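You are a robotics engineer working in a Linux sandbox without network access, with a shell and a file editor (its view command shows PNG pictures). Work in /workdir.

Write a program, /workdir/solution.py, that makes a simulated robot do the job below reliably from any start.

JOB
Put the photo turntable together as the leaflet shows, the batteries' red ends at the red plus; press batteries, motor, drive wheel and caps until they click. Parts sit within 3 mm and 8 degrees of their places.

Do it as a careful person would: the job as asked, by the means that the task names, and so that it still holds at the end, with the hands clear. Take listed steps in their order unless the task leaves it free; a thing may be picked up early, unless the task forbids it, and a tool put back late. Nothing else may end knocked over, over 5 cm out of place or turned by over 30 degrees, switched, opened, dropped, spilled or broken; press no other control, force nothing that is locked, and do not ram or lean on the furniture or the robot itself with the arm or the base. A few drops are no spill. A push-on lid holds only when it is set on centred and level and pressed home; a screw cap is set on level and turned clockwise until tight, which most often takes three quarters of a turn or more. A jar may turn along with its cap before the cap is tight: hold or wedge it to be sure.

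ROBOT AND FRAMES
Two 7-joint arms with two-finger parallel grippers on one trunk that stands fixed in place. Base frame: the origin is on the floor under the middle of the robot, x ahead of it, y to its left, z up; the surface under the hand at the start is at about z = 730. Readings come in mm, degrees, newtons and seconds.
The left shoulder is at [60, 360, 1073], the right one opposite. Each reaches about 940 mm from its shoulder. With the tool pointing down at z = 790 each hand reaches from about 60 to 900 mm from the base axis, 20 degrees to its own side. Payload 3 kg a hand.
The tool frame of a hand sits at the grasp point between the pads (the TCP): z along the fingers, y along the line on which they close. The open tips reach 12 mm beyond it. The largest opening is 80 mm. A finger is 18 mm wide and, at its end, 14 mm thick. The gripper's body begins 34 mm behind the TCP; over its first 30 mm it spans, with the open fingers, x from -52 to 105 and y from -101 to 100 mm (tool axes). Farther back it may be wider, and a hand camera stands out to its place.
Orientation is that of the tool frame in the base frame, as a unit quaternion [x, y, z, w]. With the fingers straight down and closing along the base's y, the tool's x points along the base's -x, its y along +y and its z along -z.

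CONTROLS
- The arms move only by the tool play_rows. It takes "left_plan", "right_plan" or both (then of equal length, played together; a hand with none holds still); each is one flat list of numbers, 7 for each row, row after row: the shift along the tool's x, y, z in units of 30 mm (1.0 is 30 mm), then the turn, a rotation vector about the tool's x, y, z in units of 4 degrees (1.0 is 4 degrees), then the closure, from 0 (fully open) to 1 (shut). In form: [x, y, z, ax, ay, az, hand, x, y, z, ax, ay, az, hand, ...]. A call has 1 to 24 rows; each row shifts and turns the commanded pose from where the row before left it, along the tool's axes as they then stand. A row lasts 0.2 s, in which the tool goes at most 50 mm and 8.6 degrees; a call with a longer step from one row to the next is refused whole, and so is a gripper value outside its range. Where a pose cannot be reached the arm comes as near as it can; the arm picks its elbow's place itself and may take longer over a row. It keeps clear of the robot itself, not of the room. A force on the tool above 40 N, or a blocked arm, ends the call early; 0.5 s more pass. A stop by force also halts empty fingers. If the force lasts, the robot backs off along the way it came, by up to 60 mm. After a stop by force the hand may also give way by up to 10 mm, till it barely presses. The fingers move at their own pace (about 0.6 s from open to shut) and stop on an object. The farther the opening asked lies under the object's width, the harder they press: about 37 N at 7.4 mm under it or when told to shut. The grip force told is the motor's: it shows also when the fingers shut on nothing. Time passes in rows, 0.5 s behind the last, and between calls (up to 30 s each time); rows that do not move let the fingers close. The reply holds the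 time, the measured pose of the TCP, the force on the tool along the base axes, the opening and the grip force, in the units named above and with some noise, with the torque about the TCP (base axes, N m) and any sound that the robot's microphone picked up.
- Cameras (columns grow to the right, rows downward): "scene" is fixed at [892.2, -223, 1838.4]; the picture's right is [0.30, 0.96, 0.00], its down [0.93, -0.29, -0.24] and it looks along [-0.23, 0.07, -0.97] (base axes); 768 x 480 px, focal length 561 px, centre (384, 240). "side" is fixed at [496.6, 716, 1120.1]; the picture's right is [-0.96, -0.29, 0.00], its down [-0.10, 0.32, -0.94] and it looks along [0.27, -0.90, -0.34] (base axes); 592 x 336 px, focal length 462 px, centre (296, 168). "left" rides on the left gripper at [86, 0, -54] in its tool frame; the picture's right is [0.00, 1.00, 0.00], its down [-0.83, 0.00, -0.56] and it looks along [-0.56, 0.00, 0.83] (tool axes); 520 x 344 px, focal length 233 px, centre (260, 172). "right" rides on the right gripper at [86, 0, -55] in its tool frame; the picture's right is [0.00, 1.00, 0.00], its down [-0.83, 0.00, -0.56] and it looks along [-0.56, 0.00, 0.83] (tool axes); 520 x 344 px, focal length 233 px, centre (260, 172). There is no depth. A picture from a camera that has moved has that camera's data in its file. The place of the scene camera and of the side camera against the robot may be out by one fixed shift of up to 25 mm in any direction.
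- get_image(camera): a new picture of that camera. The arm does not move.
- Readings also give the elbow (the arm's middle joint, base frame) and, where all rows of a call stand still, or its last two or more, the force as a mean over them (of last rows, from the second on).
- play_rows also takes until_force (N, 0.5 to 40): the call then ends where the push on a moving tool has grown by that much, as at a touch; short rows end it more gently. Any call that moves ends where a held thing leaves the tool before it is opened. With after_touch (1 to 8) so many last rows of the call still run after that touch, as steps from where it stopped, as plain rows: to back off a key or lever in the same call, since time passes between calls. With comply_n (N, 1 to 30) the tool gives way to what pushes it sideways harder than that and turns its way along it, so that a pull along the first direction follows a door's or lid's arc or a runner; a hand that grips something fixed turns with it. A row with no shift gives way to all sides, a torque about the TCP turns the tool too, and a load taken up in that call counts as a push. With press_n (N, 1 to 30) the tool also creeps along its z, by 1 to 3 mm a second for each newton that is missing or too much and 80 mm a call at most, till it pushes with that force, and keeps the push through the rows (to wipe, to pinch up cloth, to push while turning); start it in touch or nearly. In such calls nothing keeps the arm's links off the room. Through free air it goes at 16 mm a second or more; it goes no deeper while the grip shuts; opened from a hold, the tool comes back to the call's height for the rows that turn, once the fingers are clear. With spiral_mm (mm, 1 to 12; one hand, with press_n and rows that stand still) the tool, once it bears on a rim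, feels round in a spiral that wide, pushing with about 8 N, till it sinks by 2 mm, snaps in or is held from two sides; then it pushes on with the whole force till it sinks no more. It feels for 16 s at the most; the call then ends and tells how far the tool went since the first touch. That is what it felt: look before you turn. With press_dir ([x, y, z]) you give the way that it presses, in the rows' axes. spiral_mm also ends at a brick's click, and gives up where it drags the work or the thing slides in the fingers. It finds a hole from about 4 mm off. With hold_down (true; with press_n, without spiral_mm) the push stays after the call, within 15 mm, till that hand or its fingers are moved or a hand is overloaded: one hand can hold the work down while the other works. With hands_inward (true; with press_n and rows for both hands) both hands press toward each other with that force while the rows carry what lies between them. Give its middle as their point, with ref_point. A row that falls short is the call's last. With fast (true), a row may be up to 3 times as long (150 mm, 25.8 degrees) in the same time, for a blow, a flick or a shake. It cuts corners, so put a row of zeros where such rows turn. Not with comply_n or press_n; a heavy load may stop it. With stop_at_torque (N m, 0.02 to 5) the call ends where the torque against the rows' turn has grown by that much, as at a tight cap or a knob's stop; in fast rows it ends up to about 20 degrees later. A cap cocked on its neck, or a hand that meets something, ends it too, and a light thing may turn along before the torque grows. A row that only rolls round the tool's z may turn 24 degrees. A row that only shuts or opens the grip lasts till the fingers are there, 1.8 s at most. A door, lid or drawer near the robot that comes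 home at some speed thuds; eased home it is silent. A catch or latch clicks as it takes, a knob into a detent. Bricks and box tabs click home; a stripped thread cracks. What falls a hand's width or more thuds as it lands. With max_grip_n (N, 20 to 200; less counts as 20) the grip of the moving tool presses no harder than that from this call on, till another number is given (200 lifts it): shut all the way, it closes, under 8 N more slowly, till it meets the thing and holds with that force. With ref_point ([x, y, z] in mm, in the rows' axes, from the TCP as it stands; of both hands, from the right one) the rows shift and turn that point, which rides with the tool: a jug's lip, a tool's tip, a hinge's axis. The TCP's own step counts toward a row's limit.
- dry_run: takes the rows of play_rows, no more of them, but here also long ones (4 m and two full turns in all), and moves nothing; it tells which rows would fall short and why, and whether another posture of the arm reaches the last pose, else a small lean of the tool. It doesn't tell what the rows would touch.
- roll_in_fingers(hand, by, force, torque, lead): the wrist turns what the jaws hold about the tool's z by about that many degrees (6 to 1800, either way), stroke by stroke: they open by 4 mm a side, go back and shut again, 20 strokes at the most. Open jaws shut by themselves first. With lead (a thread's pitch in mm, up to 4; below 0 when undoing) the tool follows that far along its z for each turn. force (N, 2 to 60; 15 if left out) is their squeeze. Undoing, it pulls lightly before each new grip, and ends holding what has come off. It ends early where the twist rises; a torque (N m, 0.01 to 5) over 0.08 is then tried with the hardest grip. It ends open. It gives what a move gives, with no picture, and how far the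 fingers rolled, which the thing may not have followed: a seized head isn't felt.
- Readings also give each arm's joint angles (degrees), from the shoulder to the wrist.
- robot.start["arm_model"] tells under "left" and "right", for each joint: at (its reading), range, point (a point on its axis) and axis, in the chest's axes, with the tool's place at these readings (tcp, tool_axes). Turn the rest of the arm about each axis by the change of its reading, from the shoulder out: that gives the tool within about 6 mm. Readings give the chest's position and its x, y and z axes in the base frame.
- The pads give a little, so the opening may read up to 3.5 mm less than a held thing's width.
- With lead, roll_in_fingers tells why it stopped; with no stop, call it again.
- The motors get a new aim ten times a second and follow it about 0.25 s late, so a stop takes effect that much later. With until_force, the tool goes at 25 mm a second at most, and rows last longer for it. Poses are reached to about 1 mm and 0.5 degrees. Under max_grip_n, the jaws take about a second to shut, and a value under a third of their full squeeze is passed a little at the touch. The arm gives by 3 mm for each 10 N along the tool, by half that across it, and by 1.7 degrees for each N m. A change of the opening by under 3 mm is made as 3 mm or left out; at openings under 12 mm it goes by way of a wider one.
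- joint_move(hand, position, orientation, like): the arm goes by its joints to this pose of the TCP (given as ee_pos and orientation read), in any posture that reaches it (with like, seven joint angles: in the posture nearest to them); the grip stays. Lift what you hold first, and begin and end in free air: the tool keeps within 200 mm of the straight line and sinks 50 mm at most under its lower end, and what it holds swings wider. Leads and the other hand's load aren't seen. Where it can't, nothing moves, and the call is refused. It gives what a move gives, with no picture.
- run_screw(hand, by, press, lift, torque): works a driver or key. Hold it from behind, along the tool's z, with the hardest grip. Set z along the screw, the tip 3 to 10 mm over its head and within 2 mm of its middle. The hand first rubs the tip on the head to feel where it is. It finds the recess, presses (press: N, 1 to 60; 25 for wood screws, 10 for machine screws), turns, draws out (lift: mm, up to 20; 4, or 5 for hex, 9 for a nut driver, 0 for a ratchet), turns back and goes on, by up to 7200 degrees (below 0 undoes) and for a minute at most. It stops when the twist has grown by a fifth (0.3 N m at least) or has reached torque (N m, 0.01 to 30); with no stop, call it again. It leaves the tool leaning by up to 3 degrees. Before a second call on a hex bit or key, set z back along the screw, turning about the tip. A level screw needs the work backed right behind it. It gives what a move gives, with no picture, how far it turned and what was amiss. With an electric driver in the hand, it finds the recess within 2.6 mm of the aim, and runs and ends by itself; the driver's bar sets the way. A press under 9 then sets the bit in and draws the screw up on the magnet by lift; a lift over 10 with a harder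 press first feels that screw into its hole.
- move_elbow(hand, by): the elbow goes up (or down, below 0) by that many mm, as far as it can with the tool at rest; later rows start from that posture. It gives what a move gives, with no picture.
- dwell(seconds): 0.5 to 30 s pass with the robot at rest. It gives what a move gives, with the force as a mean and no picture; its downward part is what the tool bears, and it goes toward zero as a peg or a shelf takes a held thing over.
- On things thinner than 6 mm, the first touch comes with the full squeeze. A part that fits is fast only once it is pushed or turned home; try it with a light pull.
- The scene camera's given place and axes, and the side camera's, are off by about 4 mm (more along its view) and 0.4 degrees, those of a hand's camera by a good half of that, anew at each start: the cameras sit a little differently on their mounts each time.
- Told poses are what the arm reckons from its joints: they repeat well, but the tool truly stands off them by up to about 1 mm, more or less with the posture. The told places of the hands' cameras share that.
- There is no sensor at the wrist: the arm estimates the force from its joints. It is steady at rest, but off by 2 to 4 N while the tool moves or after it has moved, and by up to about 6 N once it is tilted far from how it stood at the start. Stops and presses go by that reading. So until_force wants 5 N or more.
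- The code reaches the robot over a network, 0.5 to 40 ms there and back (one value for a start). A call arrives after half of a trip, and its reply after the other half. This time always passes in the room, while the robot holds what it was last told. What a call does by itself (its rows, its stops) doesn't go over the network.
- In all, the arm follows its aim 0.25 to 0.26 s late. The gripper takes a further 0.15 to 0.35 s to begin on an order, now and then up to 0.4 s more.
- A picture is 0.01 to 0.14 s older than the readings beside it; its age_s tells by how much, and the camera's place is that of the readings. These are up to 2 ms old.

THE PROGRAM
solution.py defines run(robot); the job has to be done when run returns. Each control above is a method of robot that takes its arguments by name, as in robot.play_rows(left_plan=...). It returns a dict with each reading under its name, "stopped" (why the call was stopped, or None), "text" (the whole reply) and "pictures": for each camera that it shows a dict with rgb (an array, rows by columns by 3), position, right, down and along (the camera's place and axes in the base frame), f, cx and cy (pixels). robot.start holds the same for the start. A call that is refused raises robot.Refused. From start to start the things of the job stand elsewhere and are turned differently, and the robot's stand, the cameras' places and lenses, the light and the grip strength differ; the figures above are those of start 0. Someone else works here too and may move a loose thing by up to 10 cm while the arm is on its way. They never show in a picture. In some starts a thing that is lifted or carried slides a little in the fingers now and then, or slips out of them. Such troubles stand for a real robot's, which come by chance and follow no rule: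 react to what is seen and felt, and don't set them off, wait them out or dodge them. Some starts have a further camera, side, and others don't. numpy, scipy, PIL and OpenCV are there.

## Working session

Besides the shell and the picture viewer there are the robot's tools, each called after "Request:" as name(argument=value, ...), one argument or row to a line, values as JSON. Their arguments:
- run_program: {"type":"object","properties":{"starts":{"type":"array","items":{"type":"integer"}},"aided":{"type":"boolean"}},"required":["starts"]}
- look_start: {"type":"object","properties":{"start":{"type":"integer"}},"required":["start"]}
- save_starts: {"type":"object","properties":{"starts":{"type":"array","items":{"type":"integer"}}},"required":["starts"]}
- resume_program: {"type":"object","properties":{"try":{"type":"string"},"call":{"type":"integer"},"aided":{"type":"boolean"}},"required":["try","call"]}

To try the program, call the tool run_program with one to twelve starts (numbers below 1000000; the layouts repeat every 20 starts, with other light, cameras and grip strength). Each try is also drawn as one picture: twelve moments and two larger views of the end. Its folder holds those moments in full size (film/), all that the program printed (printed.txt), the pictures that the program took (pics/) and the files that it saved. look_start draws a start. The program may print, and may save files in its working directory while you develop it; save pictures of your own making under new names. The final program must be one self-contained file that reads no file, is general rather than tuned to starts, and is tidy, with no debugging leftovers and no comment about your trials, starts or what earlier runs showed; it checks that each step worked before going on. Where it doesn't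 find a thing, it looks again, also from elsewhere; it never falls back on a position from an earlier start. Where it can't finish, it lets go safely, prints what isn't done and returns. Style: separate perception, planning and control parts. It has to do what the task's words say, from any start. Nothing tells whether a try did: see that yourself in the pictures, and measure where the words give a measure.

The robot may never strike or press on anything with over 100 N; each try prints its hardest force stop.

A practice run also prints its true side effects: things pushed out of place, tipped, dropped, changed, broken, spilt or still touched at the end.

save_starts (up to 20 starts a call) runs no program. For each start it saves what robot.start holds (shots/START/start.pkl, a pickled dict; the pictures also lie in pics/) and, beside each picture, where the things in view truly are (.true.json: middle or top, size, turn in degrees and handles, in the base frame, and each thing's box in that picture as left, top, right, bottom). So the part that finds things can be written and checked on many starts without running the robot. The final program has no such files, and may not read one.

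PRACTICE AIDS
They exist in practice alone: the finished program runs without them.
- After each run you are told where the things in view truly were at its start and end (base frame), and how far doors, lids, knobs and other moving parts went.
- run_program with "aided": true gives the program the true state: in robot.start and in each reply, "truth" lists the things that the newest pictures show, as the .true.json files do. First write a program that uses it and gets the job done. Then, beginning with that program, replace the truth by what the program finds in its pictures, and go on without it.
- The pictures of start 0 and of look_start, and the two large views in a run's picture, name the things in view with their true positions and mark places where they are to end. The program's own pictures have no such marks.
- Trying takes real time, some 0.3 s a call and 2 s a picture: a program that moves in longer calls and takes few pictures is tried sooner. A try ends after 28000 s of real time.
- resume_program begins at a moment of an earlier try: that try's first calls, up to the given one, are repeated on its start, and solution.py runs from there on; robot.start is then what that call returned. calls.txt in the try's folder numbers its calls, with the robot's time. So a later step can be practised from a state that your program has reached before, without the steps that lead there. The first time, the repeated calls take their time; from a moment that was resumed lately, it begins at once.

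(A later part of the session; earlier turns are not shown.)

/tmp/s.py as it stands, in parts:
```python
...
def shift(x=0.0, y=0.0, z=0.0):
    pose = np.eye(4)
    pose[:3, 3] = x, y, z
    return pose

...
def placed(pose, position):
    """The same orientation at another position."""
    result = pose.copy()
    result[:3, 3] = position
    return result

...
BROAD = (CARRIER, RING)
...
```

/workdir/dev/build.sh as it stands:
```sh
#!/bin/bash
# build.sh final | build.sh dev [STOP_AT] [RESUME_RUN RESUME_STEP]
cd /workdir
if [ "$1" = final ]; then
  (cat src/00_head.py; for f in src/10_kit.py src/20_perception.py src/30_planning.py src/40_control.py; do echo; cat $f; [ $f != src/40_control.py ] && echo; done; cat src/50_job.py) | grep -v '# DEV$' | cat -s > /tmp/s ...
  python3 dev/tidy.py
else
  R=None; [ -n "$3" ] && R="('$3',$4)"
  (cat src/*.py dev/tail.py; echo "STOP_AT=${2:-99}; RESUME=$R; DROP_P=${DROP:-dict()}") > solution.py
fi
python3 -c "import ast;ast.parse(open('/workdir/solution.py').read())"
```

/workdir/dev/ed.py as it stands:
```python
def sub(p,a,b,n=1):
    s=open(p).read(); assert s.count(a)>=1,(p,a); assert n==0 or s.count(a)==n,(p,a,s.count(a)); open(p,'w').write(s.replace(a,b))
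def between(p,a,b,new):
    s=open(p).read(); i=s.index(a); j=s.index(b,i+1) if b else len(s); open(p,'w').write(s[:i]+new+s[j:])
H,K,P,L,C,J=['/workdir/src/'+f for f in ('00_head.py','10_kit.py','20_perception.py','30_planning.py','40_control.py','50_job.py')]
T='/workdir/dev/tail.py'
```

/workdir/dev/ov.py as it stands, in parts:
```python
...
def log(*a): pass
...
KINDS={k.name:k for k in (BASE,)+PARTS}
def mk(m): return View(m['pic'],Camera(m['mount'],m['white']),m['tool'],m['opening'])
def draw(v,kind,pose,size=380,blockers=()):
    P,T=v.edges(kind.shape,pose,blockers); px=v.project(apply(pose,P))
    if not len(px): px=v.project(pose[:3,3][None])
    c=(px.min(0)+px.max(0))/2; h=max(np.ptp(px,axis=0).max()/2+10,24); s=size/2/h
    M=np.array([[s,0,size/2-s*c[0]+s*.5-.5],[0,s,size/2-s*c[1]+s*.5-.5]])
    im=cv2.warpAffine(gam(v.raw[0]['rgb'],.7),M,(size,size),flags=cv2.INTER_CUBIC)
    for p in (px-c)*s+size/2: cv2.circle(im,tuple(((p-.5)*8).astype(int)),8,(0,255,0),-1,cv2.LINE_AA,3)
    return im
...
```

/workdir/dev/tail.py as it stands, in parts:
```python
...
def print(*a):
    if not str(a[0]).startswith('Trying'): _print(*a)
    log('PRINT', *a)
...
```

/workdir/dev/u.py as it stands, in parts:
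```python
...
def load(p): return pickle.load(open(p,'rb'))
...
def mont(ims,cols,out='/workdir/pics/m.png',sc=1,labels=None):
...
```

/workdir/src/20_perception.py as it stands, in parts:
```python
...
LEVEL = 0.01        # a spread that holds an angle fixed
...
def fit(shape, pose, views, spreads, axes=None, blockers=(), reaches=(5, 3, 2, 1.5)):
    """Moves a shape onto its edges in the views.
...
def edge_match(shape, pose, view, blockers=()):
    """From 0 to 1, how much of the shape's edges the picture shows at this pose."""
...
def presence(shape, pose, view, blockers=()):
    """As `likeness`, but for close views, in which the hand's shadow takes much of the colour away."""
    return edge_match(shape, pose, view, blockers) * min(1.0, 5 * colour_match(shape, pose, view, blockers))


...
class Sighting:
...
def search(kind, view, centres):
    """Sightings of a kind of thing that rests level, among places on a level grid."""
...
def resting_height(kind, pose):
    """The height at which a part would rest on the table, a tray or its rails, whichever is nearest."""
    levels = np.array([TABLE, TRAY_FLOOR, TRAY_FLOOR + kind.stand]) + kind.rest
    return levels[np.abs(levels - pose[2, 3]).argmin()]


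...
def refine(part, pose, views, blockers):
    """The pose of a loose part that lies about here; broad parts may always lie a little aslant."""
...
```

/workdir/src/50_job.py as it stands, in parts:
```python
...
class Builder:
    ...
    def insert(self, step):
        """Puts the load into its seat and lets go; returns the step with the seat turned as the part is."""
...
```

View /workdir/pics/m.png

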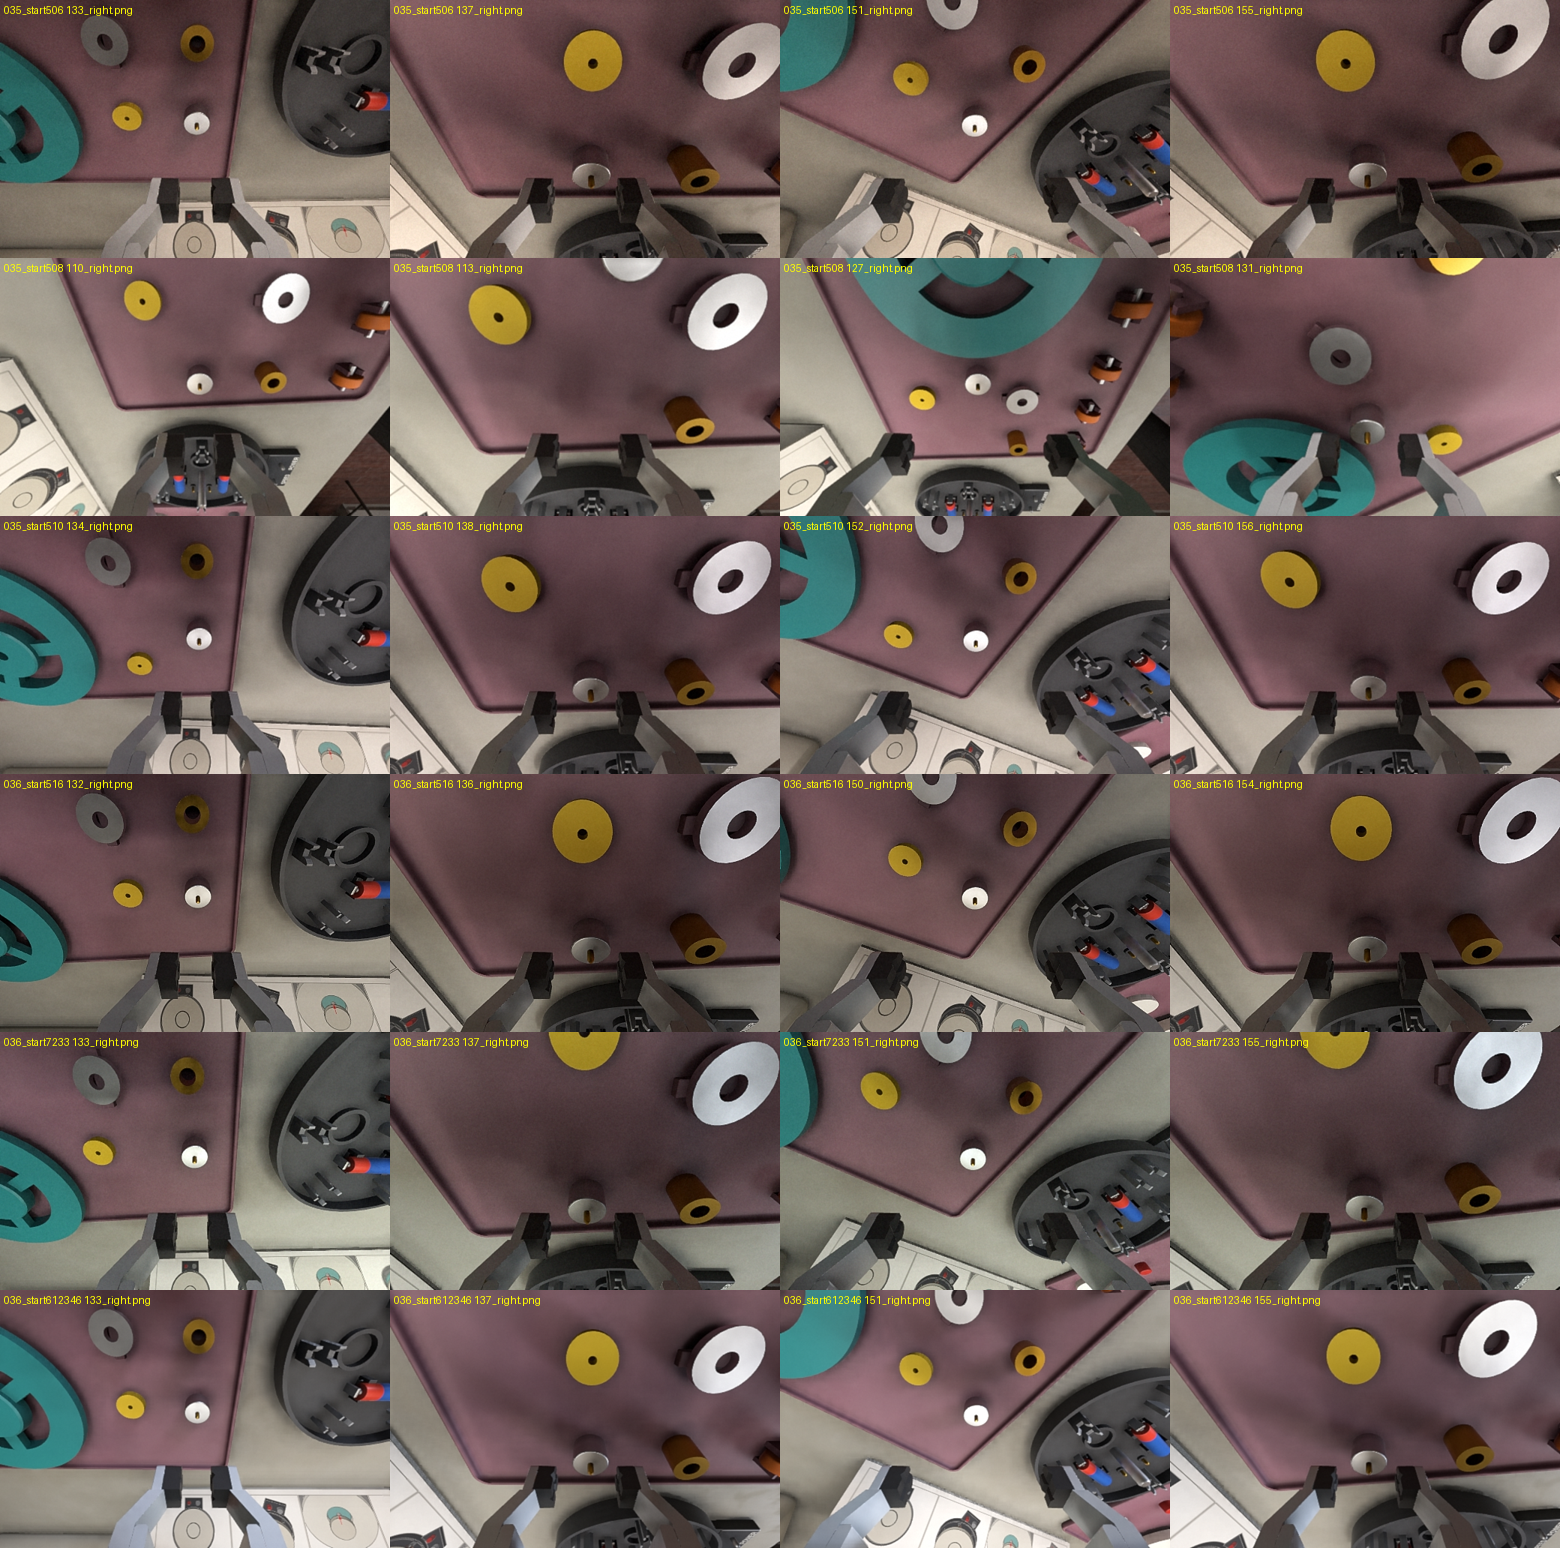

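```bash
cd /workdir && grep -n "def observe" -A16 src/50_job.py; cat dev/tail.py | head -120; cat dev/rl.py; cat dev/st.py
```

```text
186:    def observe(self, arm, part, views, span):
187-        """Looks at a loose part again and brings its pose up to date."""
188-        views.append(arm.look())
189-        blockers = self.bench.obstacles(but=part)
190-        span = min(span, 3) if part.askew else span
191-        pose = refine(part, track(part.kind, part.pose, views[-1], span, span, blockers), views, blockers)
192-        score = presence(part.kind.shape, pose, views[-1], blockers)
193-        log('observe', part.kind.name, pose[:3, 3], rotation_vector(pose), score)  # DEV
194-        mark('observe', views[-1], part.kind, pose)  # DEV
195-        if score < CONVINCING:
196-            self.bench.refute(part)
197-            raise Lost("the " + part.kind.name + " is not where it was", part.pose)
198-        part.pose = pose
199-
200-    def plan(self, arm, part, place, grasps):
201-        carry = plan_carry(arm.reach, part, place, self.bench.in_the_way(part), grasps)
202-        if carry is None:


# ---- dev tail
import pickle, os, time as _time, traceback
def _f(a):
    if isinstance(a, np.ndarray): return '[' + ' '.join(f'{v:.2f}' for v in a.ravel()) + ']'
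    if isinstance(a, (float, np.floating)): return f'{a:.2f}'
    if isinstance(a, (tuple, list)): return '(' + ' '.join(_f(v) for v in a) + ')'
    return str(a)
class _Proxy:
    def __init__(s, robot): s.r = robot; s.start = robot.start; s.Refused = robot.Refused; s.n = 0; s.truth = None; s.t = 0
    def __getattr__(s, name):
        def call(**k):
            s.n += 1
            if _time.time() - _T0 > 5400: log('TIMEOUT'); raise SystemExit
            r = getattr(s.r, name)(**k)
            s.truth = r.get('truth') or s.truth; s.t = r.get('time', s.t)
            if name == 'get_image': _PICS.append((s.n, k['camera'], r.get('truth')))
            if name != 'get_image':
                st = r.get('stopped') or ''; tx = r['text']
                extra = [l for l in tx.split('\n') if l and 'joints allow' not in l and not l.startswith(('time', 'left_', 'right_', 'chest', 'stopped in row'))]
                if 'as was asked' in st: log('   ! touch')
                elif st: log('   !', st)
                if extra: log('   >', ' / '.join(extra)[:300])
            return r
        return call
_PICS = []; _T0 = _time.time()
_P = None
_LOG = []
def log(*a): _LOG.append(' '.join([f'{_P.n if _P else 0:4d}', *map(_f, a)])); open('log.txt', 'w').write('\n'.join(_LOG) + '\n')
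_print = print
def print(*a):
    if not str(a[0]).startswith('Trying'): _print(*a)
    log('PRINT', *a)
_MARKS = []
def mark(tag, view, kind, pose):
    _MARKS.append(dict(step=len(_STATES) - 1, n=_P.n, tag=tag, pic=view.raw[0], opening=view.raw[1], tool=view.tool, white=view.camera.white, mount=view.camera.mount.copy(), kind=kind.name, pose=pose, truth=_P.truth))
KINDS = {k.name: k for k in PARTS}
def _state(b):
    return dict(rims=[(2*sh.solids[0][0].bounds[0,1], 2*sh.solids[0][0].bounds[1,1], p) for sh, p in b.bench.rims], base=b.bench.base, built=[(s.kind.name, s.seat) for s in b.bench.built],
                loose=[(p.kind.name, p.pose, p.likeness) for p in b.bench.loose],
                cams={k: (a.camera.white, a.camera.mount, a.closure) for k, a in b.arms.items()},
                start={k: v for k, v in b.right.robot.start.items() if k != 'truth'} if not RESUME else None, n=_P.n)
_STATES = {}
def checkpoint(b):
    k = len(b.bench.built); _STATES[k] = _state(b); _STATES[k]['start'] = None
    log('=== step', k, b.steps[k].kind.name, 't', _P.t, 'real', round(_time.time() - _T0), [round(j) for j in b.right.joints], [round(j) for j in b.left.joints])
    pickle.dump(_STATES, open('states.pkl', 'wb'))
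    if k >= STOP_AT: raise SystemExit
_run = run
_persist = Builder.persist
def _resume(b):
    st = pickle.load(open(f'/workdir/runs/{RESUME[0]}/states.pkl', 'rb'))[RESUME[1]]
    _P.n = RESUME[2] if len(RESUME) > 2 else st['n']
    r = _P.dwell(seconds=0.5)
    for k, a in b.arms.items():
        a.camera.white, a.camera.mount, a.closure = st['cams'][k]; a.reply = r; a.aim = a.pose
    b.bench.rims = [(rim_shape(l, w), p) for l, w, p in st.get('rims', [])]
    b.bench.base = st['base']; b.bench.loose = [Sighting(KINDS[n], p, l) for n, p, l in st['loose']]
    for s, (n, seat) in zip(b.steps, st['built']): b.bench.add(replace(s, seat=seat))
    b.base_in_doubt = False
    if len(RESUME) > 2:
        b.bench.forget(b.bench.best(b.steps[len(b.bench.built)].kind)); b.lost_at = b.right.pose[:3, 3]
        for a in b.arms.values(): a.closure = min(1.0, max(0.0, 1 - round(a.opening) / 80))
    for step in b.steps[len(b.bench.built):]:
        checkpoint(b); b.persist(b.build_in, step)
import random
_aim_at = Builder.aim_at
_DROPPED = set()
def _dropping_aim_at(b, step):
    arm, k = b.right, len(b.bench.built)
    if k not in _DROPPED and _RNG.random() < DROP_P.get(step.kind.name, DROP_P.get('*', 0)):
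        _DROPPED.add(k)
        ap = plan_seating(arm.reach, arm.load.part, above(b.bench.base @ step.seat, step.release), arm.load.grip, arm.load.hold, b.bench.turntable())
        mode = _RNG.random()
        if mode < 0.15:
            arm.travel(above(ap.tool, step.entry - step.release + 8)); poses = [arm.aim] * 3
        else:
            arm.move(overhead(arm.aim), rest=0)
            line = arm.line(arm.aim, overhead(ap.tool), 20.0)
            d = [gap(p, ap.tool) for p in line]
            want = _RNG.uniform(10, 110) if mode < 0.7 else _RNG.uniform(100, max(d + [101]))
            n = int(np.argmin(np.abs(np.array(d) - want)))
            if n > 2: arm.move(line[n - 3], rest=0)
            poses = (line + line[-1:] * 3)[max(0, n - 2):n + 1]
        load, arm.load = arm.load, None
        arm.closure = 1 - min(80, load.grip.width + 5) / 80
        arm.play(poses + poses[-1:])
        arm.set_opening(0)
        log('INJECT', step.kind.name, round(mode, 2), arm.pose[:3, 3])
        raise Lost('the ' + step.kind.name + ' was dropped', arm.pose)
    return _aim_at(b, step)
Builder.aim_at = _dropping_aim_at
def _skipping(b, action, *a):
    try: return _persist(b, action, *a)
    except Trouble as t:
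        if not DROP_P or not a: raise
        print('SKIP', a[0].kind.name, t); raise SystemExit
Builder.persist = _skipping
def run(robot):
    global _P, _RNG
    _RNG = random.Random(1 if RESUME else int(robot.start['pictures']['left']['rgb'].sum()))
    _P = _Proxy(robot)
    if RESUME:
        _P.start = pickle.load(open('/workdir/shots/0/start.pkl', 'rb')); Builder.build = _resume
    try: _run(_P)
    except SystemExit: pass
    except Exception: print(traceback.format_exc()[-900:])
    log('end t', _P.t)
    pickle.dump(_MARKS, open('marks.pkl', 'wb'))
    pickle.dump(_PICS, open('truths.pkl', 'wb'))
# rl.py RUN STEP : condensed recovery log
import sys,re
L=open(f'/workdir/runs/{sys.argv[1]}/log.txt').read().split('\n')
st=[i for i,l in enumerate(L) if '=== step' in l]+[len(L)]
for k in sys.argv[2:]:
  a=next(i for i in st if f'=== step {k} ' in L[i]); b=st[st.index(a)+1]; skip=0
  for l in L[a:b]:
    if re.search(r'home_in|base \[|held \[|at grasp|free z|leave \(|probe|down \[|press|touch|heard: snap',l) and 'set down' not in l: continue
    l=re.sub(r'(-?\d{2,})\.\d+',r'\1',l); l=re.sub(r'-?0\.00','0',l).replace('PRINT Trying again, as the','>>')
    if 'strays' in l:
        if l.endswith('()'): skip+=1; continue
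        l=re.sub(r'(\([^()]*\) \([^()]*\)) \([^()]*\)\)$',r'\1)',l)
    print((f'({skip} empty) ' if skip else '')+l[:130]); skip=0
import sys,time; sys.path.insert(0,'/workdir/dev')
from t_shots import *
START=load('/workdir/shots/0/start.pkl'); RL,RR=Reach(START,'left'),Reach(START,'right')
def bench_of(run,k):
    st=load(f'/workdir/runs/{run}/states.pkl')[k]; b=Bench()
    b.rims=[(rim_shape(l,w),p) for l,w,p in st['rims']]; b.base=st['base']; b.loose=[Sighting(KINDS[n],p,l) for n,p,l in st['loose']]
    for s,(n,seat) in zip(leaflet(),st['built']): b.add(replace(s,seat=seat))
    return b
```

```bash
cd /workdir && python3 - <<'E'
import glob,re,collections
import numpy as np
S=collections.defaultdict(list)
for f in sorted(glob.glob('runs/03[0-4]_*/log.txt')+glob.glob('runs/02[7-9]_*/log.txt')):
    prev=None
    for l in open(f):
        m=re.search(r'observe (\D+) \[(.*?)\] \[(.*?)\] ([\d.]+)',l)
        if m: S[m[1]].append(float(m[4]))
for k,v in S.items(): print(k,len(v),np.percentile(v,[2,5,10,25,50,90]).round(2))
E
grep "observe motor" runs/034_*/log.txt | cut -c1-140; cat dev/t_shots.py | head -40
```

```text
battery 146 [0.6  0.67 0.7  0.77 0.81 0.9 ]
motor 52 [0.11 0.17 0.62 0.68 0.76 0.86]
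circuit board 84 [0.65 0.69 0.71 0.77 0.82 0.92]
drive wheel 42 [0.84 0.84 0.85 0.88 0.91 0.95]
roller 265 [0.57 0.6  0.62 0.65 0.68 0.72]
brass bush 44 [0.69 0.7  0.75 0.78 0.82 0.93]
thrust bearing 42 [0.65 0.69 0.69 0.72 0.78 0.83]
red cap 104 [0.58 0.69 0.78 0.84 0.88 0.95]
grey cap 79 [0.71 0.78 0.8  0.82 0.84 0.89]
carrier wheel 44 [0.62 0.62 0.63 0.66 0.69 0.74]
platter ring 86 [0.7  0.78 0.84 0.88 0.92 0.96]
centre cap 76 [0.8  0.82 0.83 0.86 0.9  0.95]
runs/034_start412/log.txt: 111 observe motor [790.45 -407.34 732.61] [0.00 -0.00 0.00] 0.77
runs/034_start412/log.txt: 114 observe motor [790.34 -408.88 735.00] [0.00 0.00 -90.00] 0.72
runs/034_start413/log.txt: 111 observe motor [775.59 -365.91 731.47] [-0.00 -0.00 -0.00] 0.83
runs/034_start413/log.txt: 114 observe motor [774.83 -365.92 732.75] [-0.00 -0.00 -90.00] 0.19
runs/034_start413/log.txt: 126 observe motor [774.69 -365.07 731.85] [-0.00 -0.00 9.54] 0.82
runs/034_start413/log.txt: 129 observe motor [773.28 -366.14 735.00] [-0.00 -0.00 -95.46] 0.68
runs/034_start414/log.txt: 111 observe motor [795.07 -355.18 731.70] [-0.00 -0.00 0.00] 0.86
runs/034_start414/log.txt: 114 observe motor [795.05 -357.24 735.00] [-0.00 -0.00 -90.00] 0.76
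runs/034_start415/log.txt: 110 observe motor [804.93 -360.84 732.01] [0.00 -0.00 -0.00] 0.82
runs/034_start415/log.txt: 113 observe motor [804.79 -362.45 735.00] [0.00 -0.00 -90.00] 0.73
runs/034_start416/log.txt: 110 observe motor [788.14 -352.81 731.37] [0.00 -0.00 -0.00] 0.87
runs/034_start416/log.txt: 113 observe motor [788.29 -355.01 735.00] [-0.00 0.00 -90.00] 0.72
runs/034_start417/log.txt: 109 observe motor [804.51 -409.21 731.48] [0.00 -0.00 0.00] 0.85
runs/034_start417/log.txt: 112 observe motor [804.40 -411.70 735.00] [-0.00 0.00 -90.00] 0.64
runs/034_start418/log.txt: 218 observe motor [804.90 -357.50 731.15] [-0.00 -0.00 -0.00] 0.86
runs/034_start418/log.txt: 221 observe motor [805.04 -359.65 735.00] [-0.00 -0.00 -90.00] 0.77
runs/034_start419/log.txt: 110 observe motor [804.44 -359.34 733.12] [0.00 -0.00 0.00] 0.83
runs/034_start419/log.txt: 113 observe motor [804.43 -360.33 735.00] [0.00 0.00 -90.00] 0.73
runs/034_start420/log.txt: 110 observe motor [807.44 -360.19 730.83] [-0.00 0.00 -0.00] 0.90
runs/034_start420/log.txt: 113 observe motor [807.97 -360.19 730.00] [-0.00 -0.00 -90.00] 0.10
runs/034_start420/log.txt: 125 observe motor [806.99 -358.47 731.32] [-0.00 0.00 -4.73] 0.82
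runs/034_start420/log.txt: 128 observe motor [805.46 -360.13 735.00] [-0.00 -0.00 -139.73] 0.66
runs/034_start421/log.txt: 111 observe motor [803.25 -367.29 732.84] [0.00 -0.00 -0.00] 0.83
runs/034_start421/log.txt: 114 observe motor [803.35 -368.63 735.00] [-0.00 -0.00 -150.00] 0.65
runs/034_start422/log.txt: 111 observe motor [804.86 -358.74 733.50] [0.00 -0.00 0.00] 0.76
runs/034_start422/log.txt: 114 observe motor [804.79 -359.67 735.00] [0.00 0.00 -90.00] 0.62
runs/034_start423/log.txt: 111 observe motor [808.21 -356.38 731.51] [0.00 -0.00 -0.00] 0.87
runs/034_start423/log.txt: 114 observe motor [808.48 -358.59 735.00] [0.00 0.00 -90.00] 0.79
import sys,time; sys.path.insert(0,'/workdir/dev')
from ov import *
def pose_of(st,side):
    pose=shift(*st[side+'_ee_pos']); pose[:3,:3]=Rotation.from_quat(st[side+'_orientation']).as_matrix(); return pose
def startviews(n):
    st=load(f'/workdir/shots/{n}/start.pkl')
    for side in ('left','right'):
        pic=st['pictures'][side]; t=pose_of(st,side)
        yield View(pic,Camera(inverse(t)@camera_pose(pic),table_colour(st['pictures']['left'] if side=='left' else pic)),t,80)
if __name__=='__main__':
  for n in map(int,sys.argv[1:]):
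    b=Bench(); b.base=shift(810,-220,730)
    v=next(startviews(n)); b.scan(v,(BATTERY,BOARD,RED_CAP,GREY_CAP,RING,CENTRE_CAP,MOTOR,BEARING,ROLLER,BUSH))
    print(n,' '.join(f'{p.kind.name[:5]}:{p.likeness:.2f}' for p in sorted(b.loose,key=lambda p:p.kind.name)))
```

```bash
cd /workdir && cat dev/ov.py | head -50; grep -n "raw" src/20_perception.py; grep -n "def refine(" -A18 src/20_perception.py; grep -h -B3 "not where it was" runs/034_start41[567]/log.txt | cut -c1-150; nproc
```

```text
import sys; sys.path.insert(0,'/workdir/dev')
from u import load,mont,gam
exec(''.join(open(f'/workdir/src/{f}').read() for f in ('00_head.py','10_kit.py','20_perception.py','30_planning.py')))
def log(*a): pass
def mark(*a): pass
KINDS={k.name:k for k in (BASE,)+PARTS}
def mk(m): return View(m['pic'],Camera(m['mount'],m['white']),m['tool'],m['opening'])
def draw(v,kind,pose,size=380,blockers=()):
    P,T=v.edges(kind.shape,pose,blockers); px=v.project(apply(pose,P))
    if not len(px): px=v.project(pose[:3,3][None])
    c=(px.min(0)+px.max(0))/2; h=max(np.ptp(px,axis=0).max()/2+10,24); s=size/2/h
    M=np.array([[s,0,size/2-s*c[0]+s*.5-.5],[0,s,size/2-s*c[1]+s*.5-.5]])
    im=cv2.warpAffine(gam(v.raw[0]['rgb'],.7),M,(size,size),flags=cv2.INTER_CUBIC)
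    for p in (px-c)*s+size/2: cv2.circle(im,tuple(((p-.5)*8).astype(int)),8,(0,255,0),-1,cv2.LINE_AA,3)
    return im
if __name__=='__main__':
    M=load(f'/workdir/runs/{sys.argv[1]}/marks.pkl'); sel=[m for m in M if any(a==str(m['n'])+m['tag'][0] or a==m['kind'].split()[-1] or a==m['tag'] for a in sys.argv[3:])]
    mont([draw(mk(m),KINDS[m['kind']],m['pose'],300) for m in sel],int(sys.argv[2]),labels=[f"{m['n']}{m['tag']}" for m in sel])
47:        self.raw = picture, opening  # DEV
449:def refine(part, pose, views, blockers):
450-    """The pose of a loose part that lies about here; broad parts may always lie a little aslant."""
451-    def fitted(start, height):
452-        tilt = 3.0 if kind in BROAD or part.askew else LEVEL
453-        spreads = (4, 4, height, tilt, tilt, 8 if kind.period else 3 if part.askew else LEVEL)
454-        return fit(kind.shape, start, views, spreads, blockers=blockers, reaches=(4, 3, 2, 1.5))
455-
456-    kind = part.kind
457-    pose = fitted(pose, 0.3 if part.askew else 3.0)
458-    level = resting_height(kind, pose)
459-    if part.askew or len(views) < 2 or abs(level - pose[2, 3]) > 2.2 or kind.tilt(pose) > 1.5:
460-        return pose
461-    log('   free z', pose[2, 3] - level)  # DEV
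462-    return fitted(placed(pose, (*pose[:2, 3], level)), 0.02)
463-
464-
465-def refine_held(kind, hold, view, blockers):
466-    """A held part's pose in the tool frame, and whether it still sits about as it was taken."""
467-    def settle(start, sink, pitch):
 254 === step 9 roller t 339.40 real 549 (-10 49 20 91 -23 44 -67) (3 -7 -11 142 -2 45 -7)
 258 spot left [699.77 64.03 745.90] [0.00 0.00 0.00]
 260 observe roller [798.86 473.72 746.40] [-0.39 0.11 148.35] 0.09
 260 PRINT Trying again, as the roller is not where it was
--
 331 === step 10 roller t 470.60 real 741 (11 42 6 100 -6 38 53) (-8 -7 -1 141 0 46 -8)
 334 spot left [698.89 64.23 745.90] [0.00 0.00 0.00]
 336 observe roller [783.74 466.45 745.16] [0.00 -0.00 138.90] 0.11
 336 PRINT Trying again, as the roller is not where it was
--
 275 placed [-1.32 0.93 -0.01] [0.00 -0.01 4.20] 0.50
 275 === step 10 roller t 365.10 real 565 (9 42 9 101 -10 38 54) (4 -7 -13 141 -2 45 -7)
 277 observe roller [665.71 -565.19 746.07] [-0.00 0.00 115.68] 0.42
 277 PRINT Trying again, as the roller is not where it was
--
  71 take moving_grasps (-94.07 [-0.00 0.00 0.00]) 14 26 4.36 3.16
  74    free z 0.21
  74 observe battery [687.79 157.09 742.20] [-0.00 -0.00 -94.71] 0.37
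  74 PRINT Trying again, as the battery is not where it was
2
```

```bash
cd /workdir && cat > dev/t_refine.py <<'E'
import sys,glob; sys.path.insert(0,'/workdir/dev')
from ov import *
import collections,time
def refine2(part, pose, views, blockers):
    def fitted(start, height):
        tilt = 3.0 if kind in BROAD or part.askew else LEVEL
        spreads = (4, 4, height, tilt, tilt, 8 if kind.period else 3 if part.askew else LEVEL)
        return fit(kind.shape, start, views, spreads, blockers=blockers, reaches=(4, 3, 2, 1.5))
    kind = part.kind
    if part.askew or len(views) < 2:
        return fitted(pose, 0.3 if part.askew else 3.0)
    sight = pose[:3, 3] - views[0].eye
    pose = max((fitted(shift(*rise * sight / sight[2]) @ pose, 3.0) for rise in (0, 3, -3)),
               key=lambda trial: edge_match(kind.shape, trial, views[-1], blockers))
    level = resting_height(kind, pose)
    if abs(level - pose[2, 3]) > 2.2 or kind.tilt(pose) > 1.5:
        return pose
    return fitted(placed(pose, (*pose[:2, 3], level)), 0.02)
R=collections.defaultdict(list)
for d in sorted(glob.glob('/workdir/runs/034_*')+glob.glob('/workdir/runs/027_*')):
    try: M=load(d+'/marks.pkl')
    except Exception: continue
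    for a,b in zip(M,M[1:]):
        if a['tag']==b['tag']=='observe' and a['kind']==b['kind'] and b['n']-a['n']<6:
            kind=KINDS[a['kind']]
            if kind.tilt(a['pose'])>5: continue
            vs=[mk(a),mk(b)]; p=Sighting(kind,a['pose'],1.)
            p0=refine(p,a['pose'],vs,[]); p1=refine2(p,a['pose'],vs,[])
            s0,s1=(presence(kind.shape,q,vs[1]) for q in (p0,p1))
            dd=np.linalg.norm((p0-p1)[:3,3]); R[kind.name].append((s0,s1,dd))
            if dd>0.3 or s1<0.55: print(d[-12:],b['n'],kind.name,p0[:3,3].round(1),round(s0,2),p1[:3,3].round(1),round(s1,2),flush=True)
for k,v in R.items():
    v=np.array(v); print(k,len(v),'old',np.percentile(v[:,0],[0,10,50]).round(2),'new',np.percentile(v[:,1],[0,10,50]).round(2),'shift',np.percentile(v[:,2],[50,90,100]).round(2))
E
timeout 560 python3 dev/t_refine.py
```

```text
027_start330 113 motor [ 783.9 -363.9  732.3] 0.14 [ 782.2 -363.9  735. ] 0.64
027_start331 113 motor [ 806.2 -354.7  730. ] 0.11 [ 803.2 -354.7  735. ] 0.78
027_start331 256 roller [ 666.5 -348.4  745.9] 0.69 [ 666.5 -348.7  746.4] 0.68
027_start332 212 roller [ 655.3 -614.2  746.4] 0.7 [ 655.4 -613.8  745.9] 0.7
027_start333 159 circuit board [730.1 -89.7 730. ] 0.47 [730.1 -89.7 730. ] 0.47
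027_start334 518 platter ring [716.9  28.1 741.7] 0.41 [718.3  28.7 741.4] 0.84
027_start335 92 battery [ 622.9 -108.   735. ] 0.0 [ 621.6 -108.1  737.2] 0.0
027_start335 296 roller [ 664.8 -400.4  746.4] 0.63 [ 664.8 -399.8  745.9] 0.67
034_start412 198 roller [ 653.8 -403.8  745.9] 0.64 [ 653.7 -404.1  746.4] 0.63
034_start417 74 battery [687.8 157.1 742.2] 0.37 [687.8 157.1 742.2] 0.36
034_start420 113 motor [ 808.  -360.2  730. ] 0.11 [ 805. -360.  735.] 0.72
034_start420 234 roller [ 668.5 -510.5  745.9] 0.63 [ 668.5 -510.8  746.4] 0.64
034_start422 260 roller [ 668.2 -406.1  745.9] 0.66 [ 668.2 -406.6  746.4] 0.64
034_start423 178 roller [ 670.2 -455.2  745.9] 0.68 [ 670.2 -455.6  746.4] 0.68
034_start423 240 roller [ 671.2 -403.1  745.9] 0.71 [ 671.2 -403.5  746.4] 0.69
battery 72 old [0.   0.67 0.78] new [0.   0.67 0.78] shift [0.   0.01 2.56]
motor 26 old [0.11 0.38 0.68] new [0.62 0.63 0.7 ] shift [0.   1.6  5.82]
circuit board 28 old [0.47 0.66 0.77] new [0.47 0.66 0.77] shift [0.   0.02 0.02]
drive wheel 21 old [0.84 0.86 0.91] new [0.85 0.85 0.91] shift [0.   0.   0.01]
roller 127 old [0.57 0.62 0.69] new [0.57 0.62 0.69] shift [0.   0.02 0.74]
brass bush 22 old [0.68 0.75 0.83] new [0.68 0.75 0.83] shift [0.   0.01 0.01]
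thrust bearing 21 old [0.69 0.73 0.79] new [0.69 0.73 0.79] shift [0.   0.01 0.02]
red cap 27 old [0.76 0.82 0.86] new [0.76 0.82 0.86] shift [0.   0.01 0.16]
grey cap 29 old [0.74 0.78 0.83] new [0.73 0.78 0.83] shift [0.   0.01 0.01]
carrier wheel 19 old [0.62 0.63 0.67] new [0.62 0.63 0.67] shift [0. 0. 0.]
platter ring 38 old [0.41 0.79 0.9 ] new [0.68 0.8  0.9 ] shift [0.   0.   1.48]
centre cap 36 old [0.74 0.82 0.88] new [0.74 0.82 0.88] shift [0. 0. 0.]
```

```bash
cd /workdir && python3 - <<'E'
import sys; sys.path.insert(0,'/workdir/dev')
from ov import *
ims=[];labs=[]
for run,ns in (('034_start417',(70,71,74)),('034_start416',(277,)),('034_start415',(260,336)),('027_start333',(156,159))):
    for m in load(f'/workdir/runs/{run}/marks.pkl'):
        if m['tag']=='observe' and m['n'] in ns:
            ims.append(draw(mk(m),KINDS[m['kind']],m['pose'],300)); labs.append(f"{run[-3:]} {m['n']}")
mont(ims,4,labels=labs)
E
sed -n 1,14p <(grep -A14 "=== step 1 " runs/034_start417/log.txt | cut -c1-160); grep -i "survey\|loose" runs/034_start415/log.txt runs/034_start416/log.txt | head -6 | cut -c1-1200
```

```text
  66 === step 1 battery t 103.10 real 150 (-15 70 38 60 -30 67 -76) (1 -7 -10 141 -1 46 -8)
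  69 spot left [633.78 -163.66 737.20] [0.00 0.00 0.00]
  71 observe battery [687.97 156.95 741.64] [-0.00 -0.00 -94.07] 0.82
  71 take moving_grasps (-94.07 [-0.00 0.00 0.00]) 14 26 4.36 3.16
  74    free z 0.21
  74 observe battery [687.79 157.09 742.20] [-0.00 -0.00 -94.71] 0.37
  74 PRINT Trying again, as the battery is not where it was
  80 strays 120 (([684.60 127.92 743.32] 0 0.72) ([685.83 143.12 744.16] 0 0.41))
  84 strays 14 (([685.46 127.76 743.43] 0 0.83) ([686.44 142.83 743.46] 0 0.45))
  87 observe battery [685.43 126.44 741.59] [-0.00 -0.00 -93.82] 0.90
  87 take building_grasps (86.18 [-0.00 0.00 0.00]) 14 26 3.92 8.38
  90    free z -0.53
  90 observe battery [685.47 126.01 742.20] [-0.00 -0.00 -93.89] 0.81
  91    home_in [0.43 0.59 0.00] [-0.08 -0.08 0.16]
runs/034_start415/log.txt:  44 survey ((platter ring 0.96) (red cap 0.93) (centre cap 0.92) (drive wheel 0.88) (grey cap 0.87) (motor 0.79) (brass bush 0.79) (circuit board 0.75) (battery 0.74) (thrust bearing 0.72) (battery 0.70) (roller 0.67) (roller 0.65) (carrier wheel 0.65) (roller 0.61) (roller 0.53) (roller 0.45) (roller 0.44))
runs/034_start416/log.txt:  44 survey ((centre cap 0.88) (grey cap 0.87) (red cap 0.87) (drive wheel 0.87) (platter ring 0.86) (motor 0.82) (brass bush 0.82) (battery 0.78) (thrust bearing 0.75) (circuit board 0.74) (carrier wheel 0.70) (roller 0.69) (battery 0.68) (roller 0.64) (roller 0.61) (roller 0.59) (roller 0.55) (roller 0.37))
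```

View /workdir/pics/m.png

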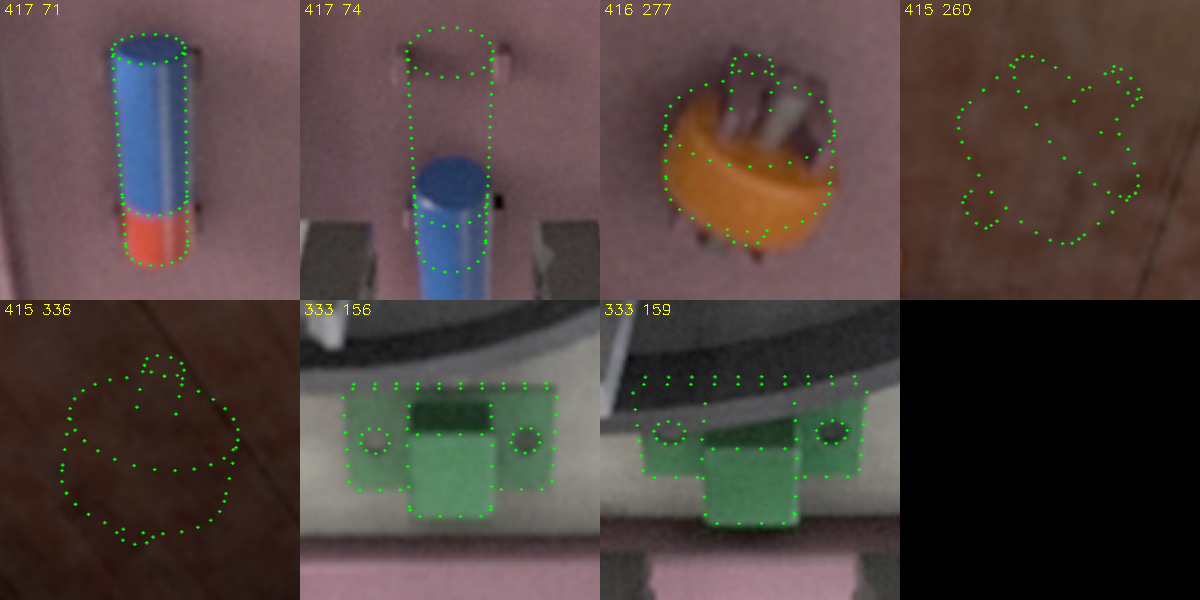

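```bash
cd /workdir && python3 - <<'E'
exec(open('dev/ed.py').read())
sub(P,"""    pose = fitted(pose, 0.3 if part.askew else 3.0)
    level = resting_height(kind, pose)
    if part.askew or len(views) < 2 or abs(level - pose[2, 3]) > 2.2 or kind.tilt(pose) > 1.5:
        return pose
""","""    if part.askew or len(views) < 2:
        return fitted(pose, 0.3 if part.askew else 3.0)
    sight = pose[:3, 3] - views[0].eye  # the first view leaves open how far along this line the part lies
    pose = max((fitted(shift(*rise * sight / sight[2]) @ pose, 3.0) for rise in (0, 3, -3)),
               key=lambda trial: edge_match(kind.shape, trial, views[-1], blockers))
    level = resting_height(kind, pose)
    if abs(level - pose[2, 3]) > 2.2 or kind.tilt(pose) > 1.5:
        return pose
""")
E
dev/build.sh final && diff solution.py dev/final_v6.py; cp solution.py dev/final_v7.py; cp -r src dev/src_v7
```

```text
949,953c949
<     if part.askew or len(views) < 2:
<         return fitted(pose, 0.3 if part.askew else 3.0)
<     sight = pose[:3, 3] - views[0].eye  # the first view leaves open how far along this line the part lies
<     pose = max((fitted(shift(*rise * sight / sight[2]) @ pose, 3.0) for rise in (0, 3, -3)),
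<                key=lambda trial: edge_match(kind.shape, trial, views[-1], blockers))
---
>     pose = fitted(pose, 0.3 if part.askew else 3.0)
955c951
<     if abs(level - pose[2, 3]) > 2.2 or kind.tilt(pose) > 1.5:
---
>     if part.askew or len(views) < 2 or abs(level - pose[2, 3]) > 2.2 or kind.tilt(pose) > 1.5:
```

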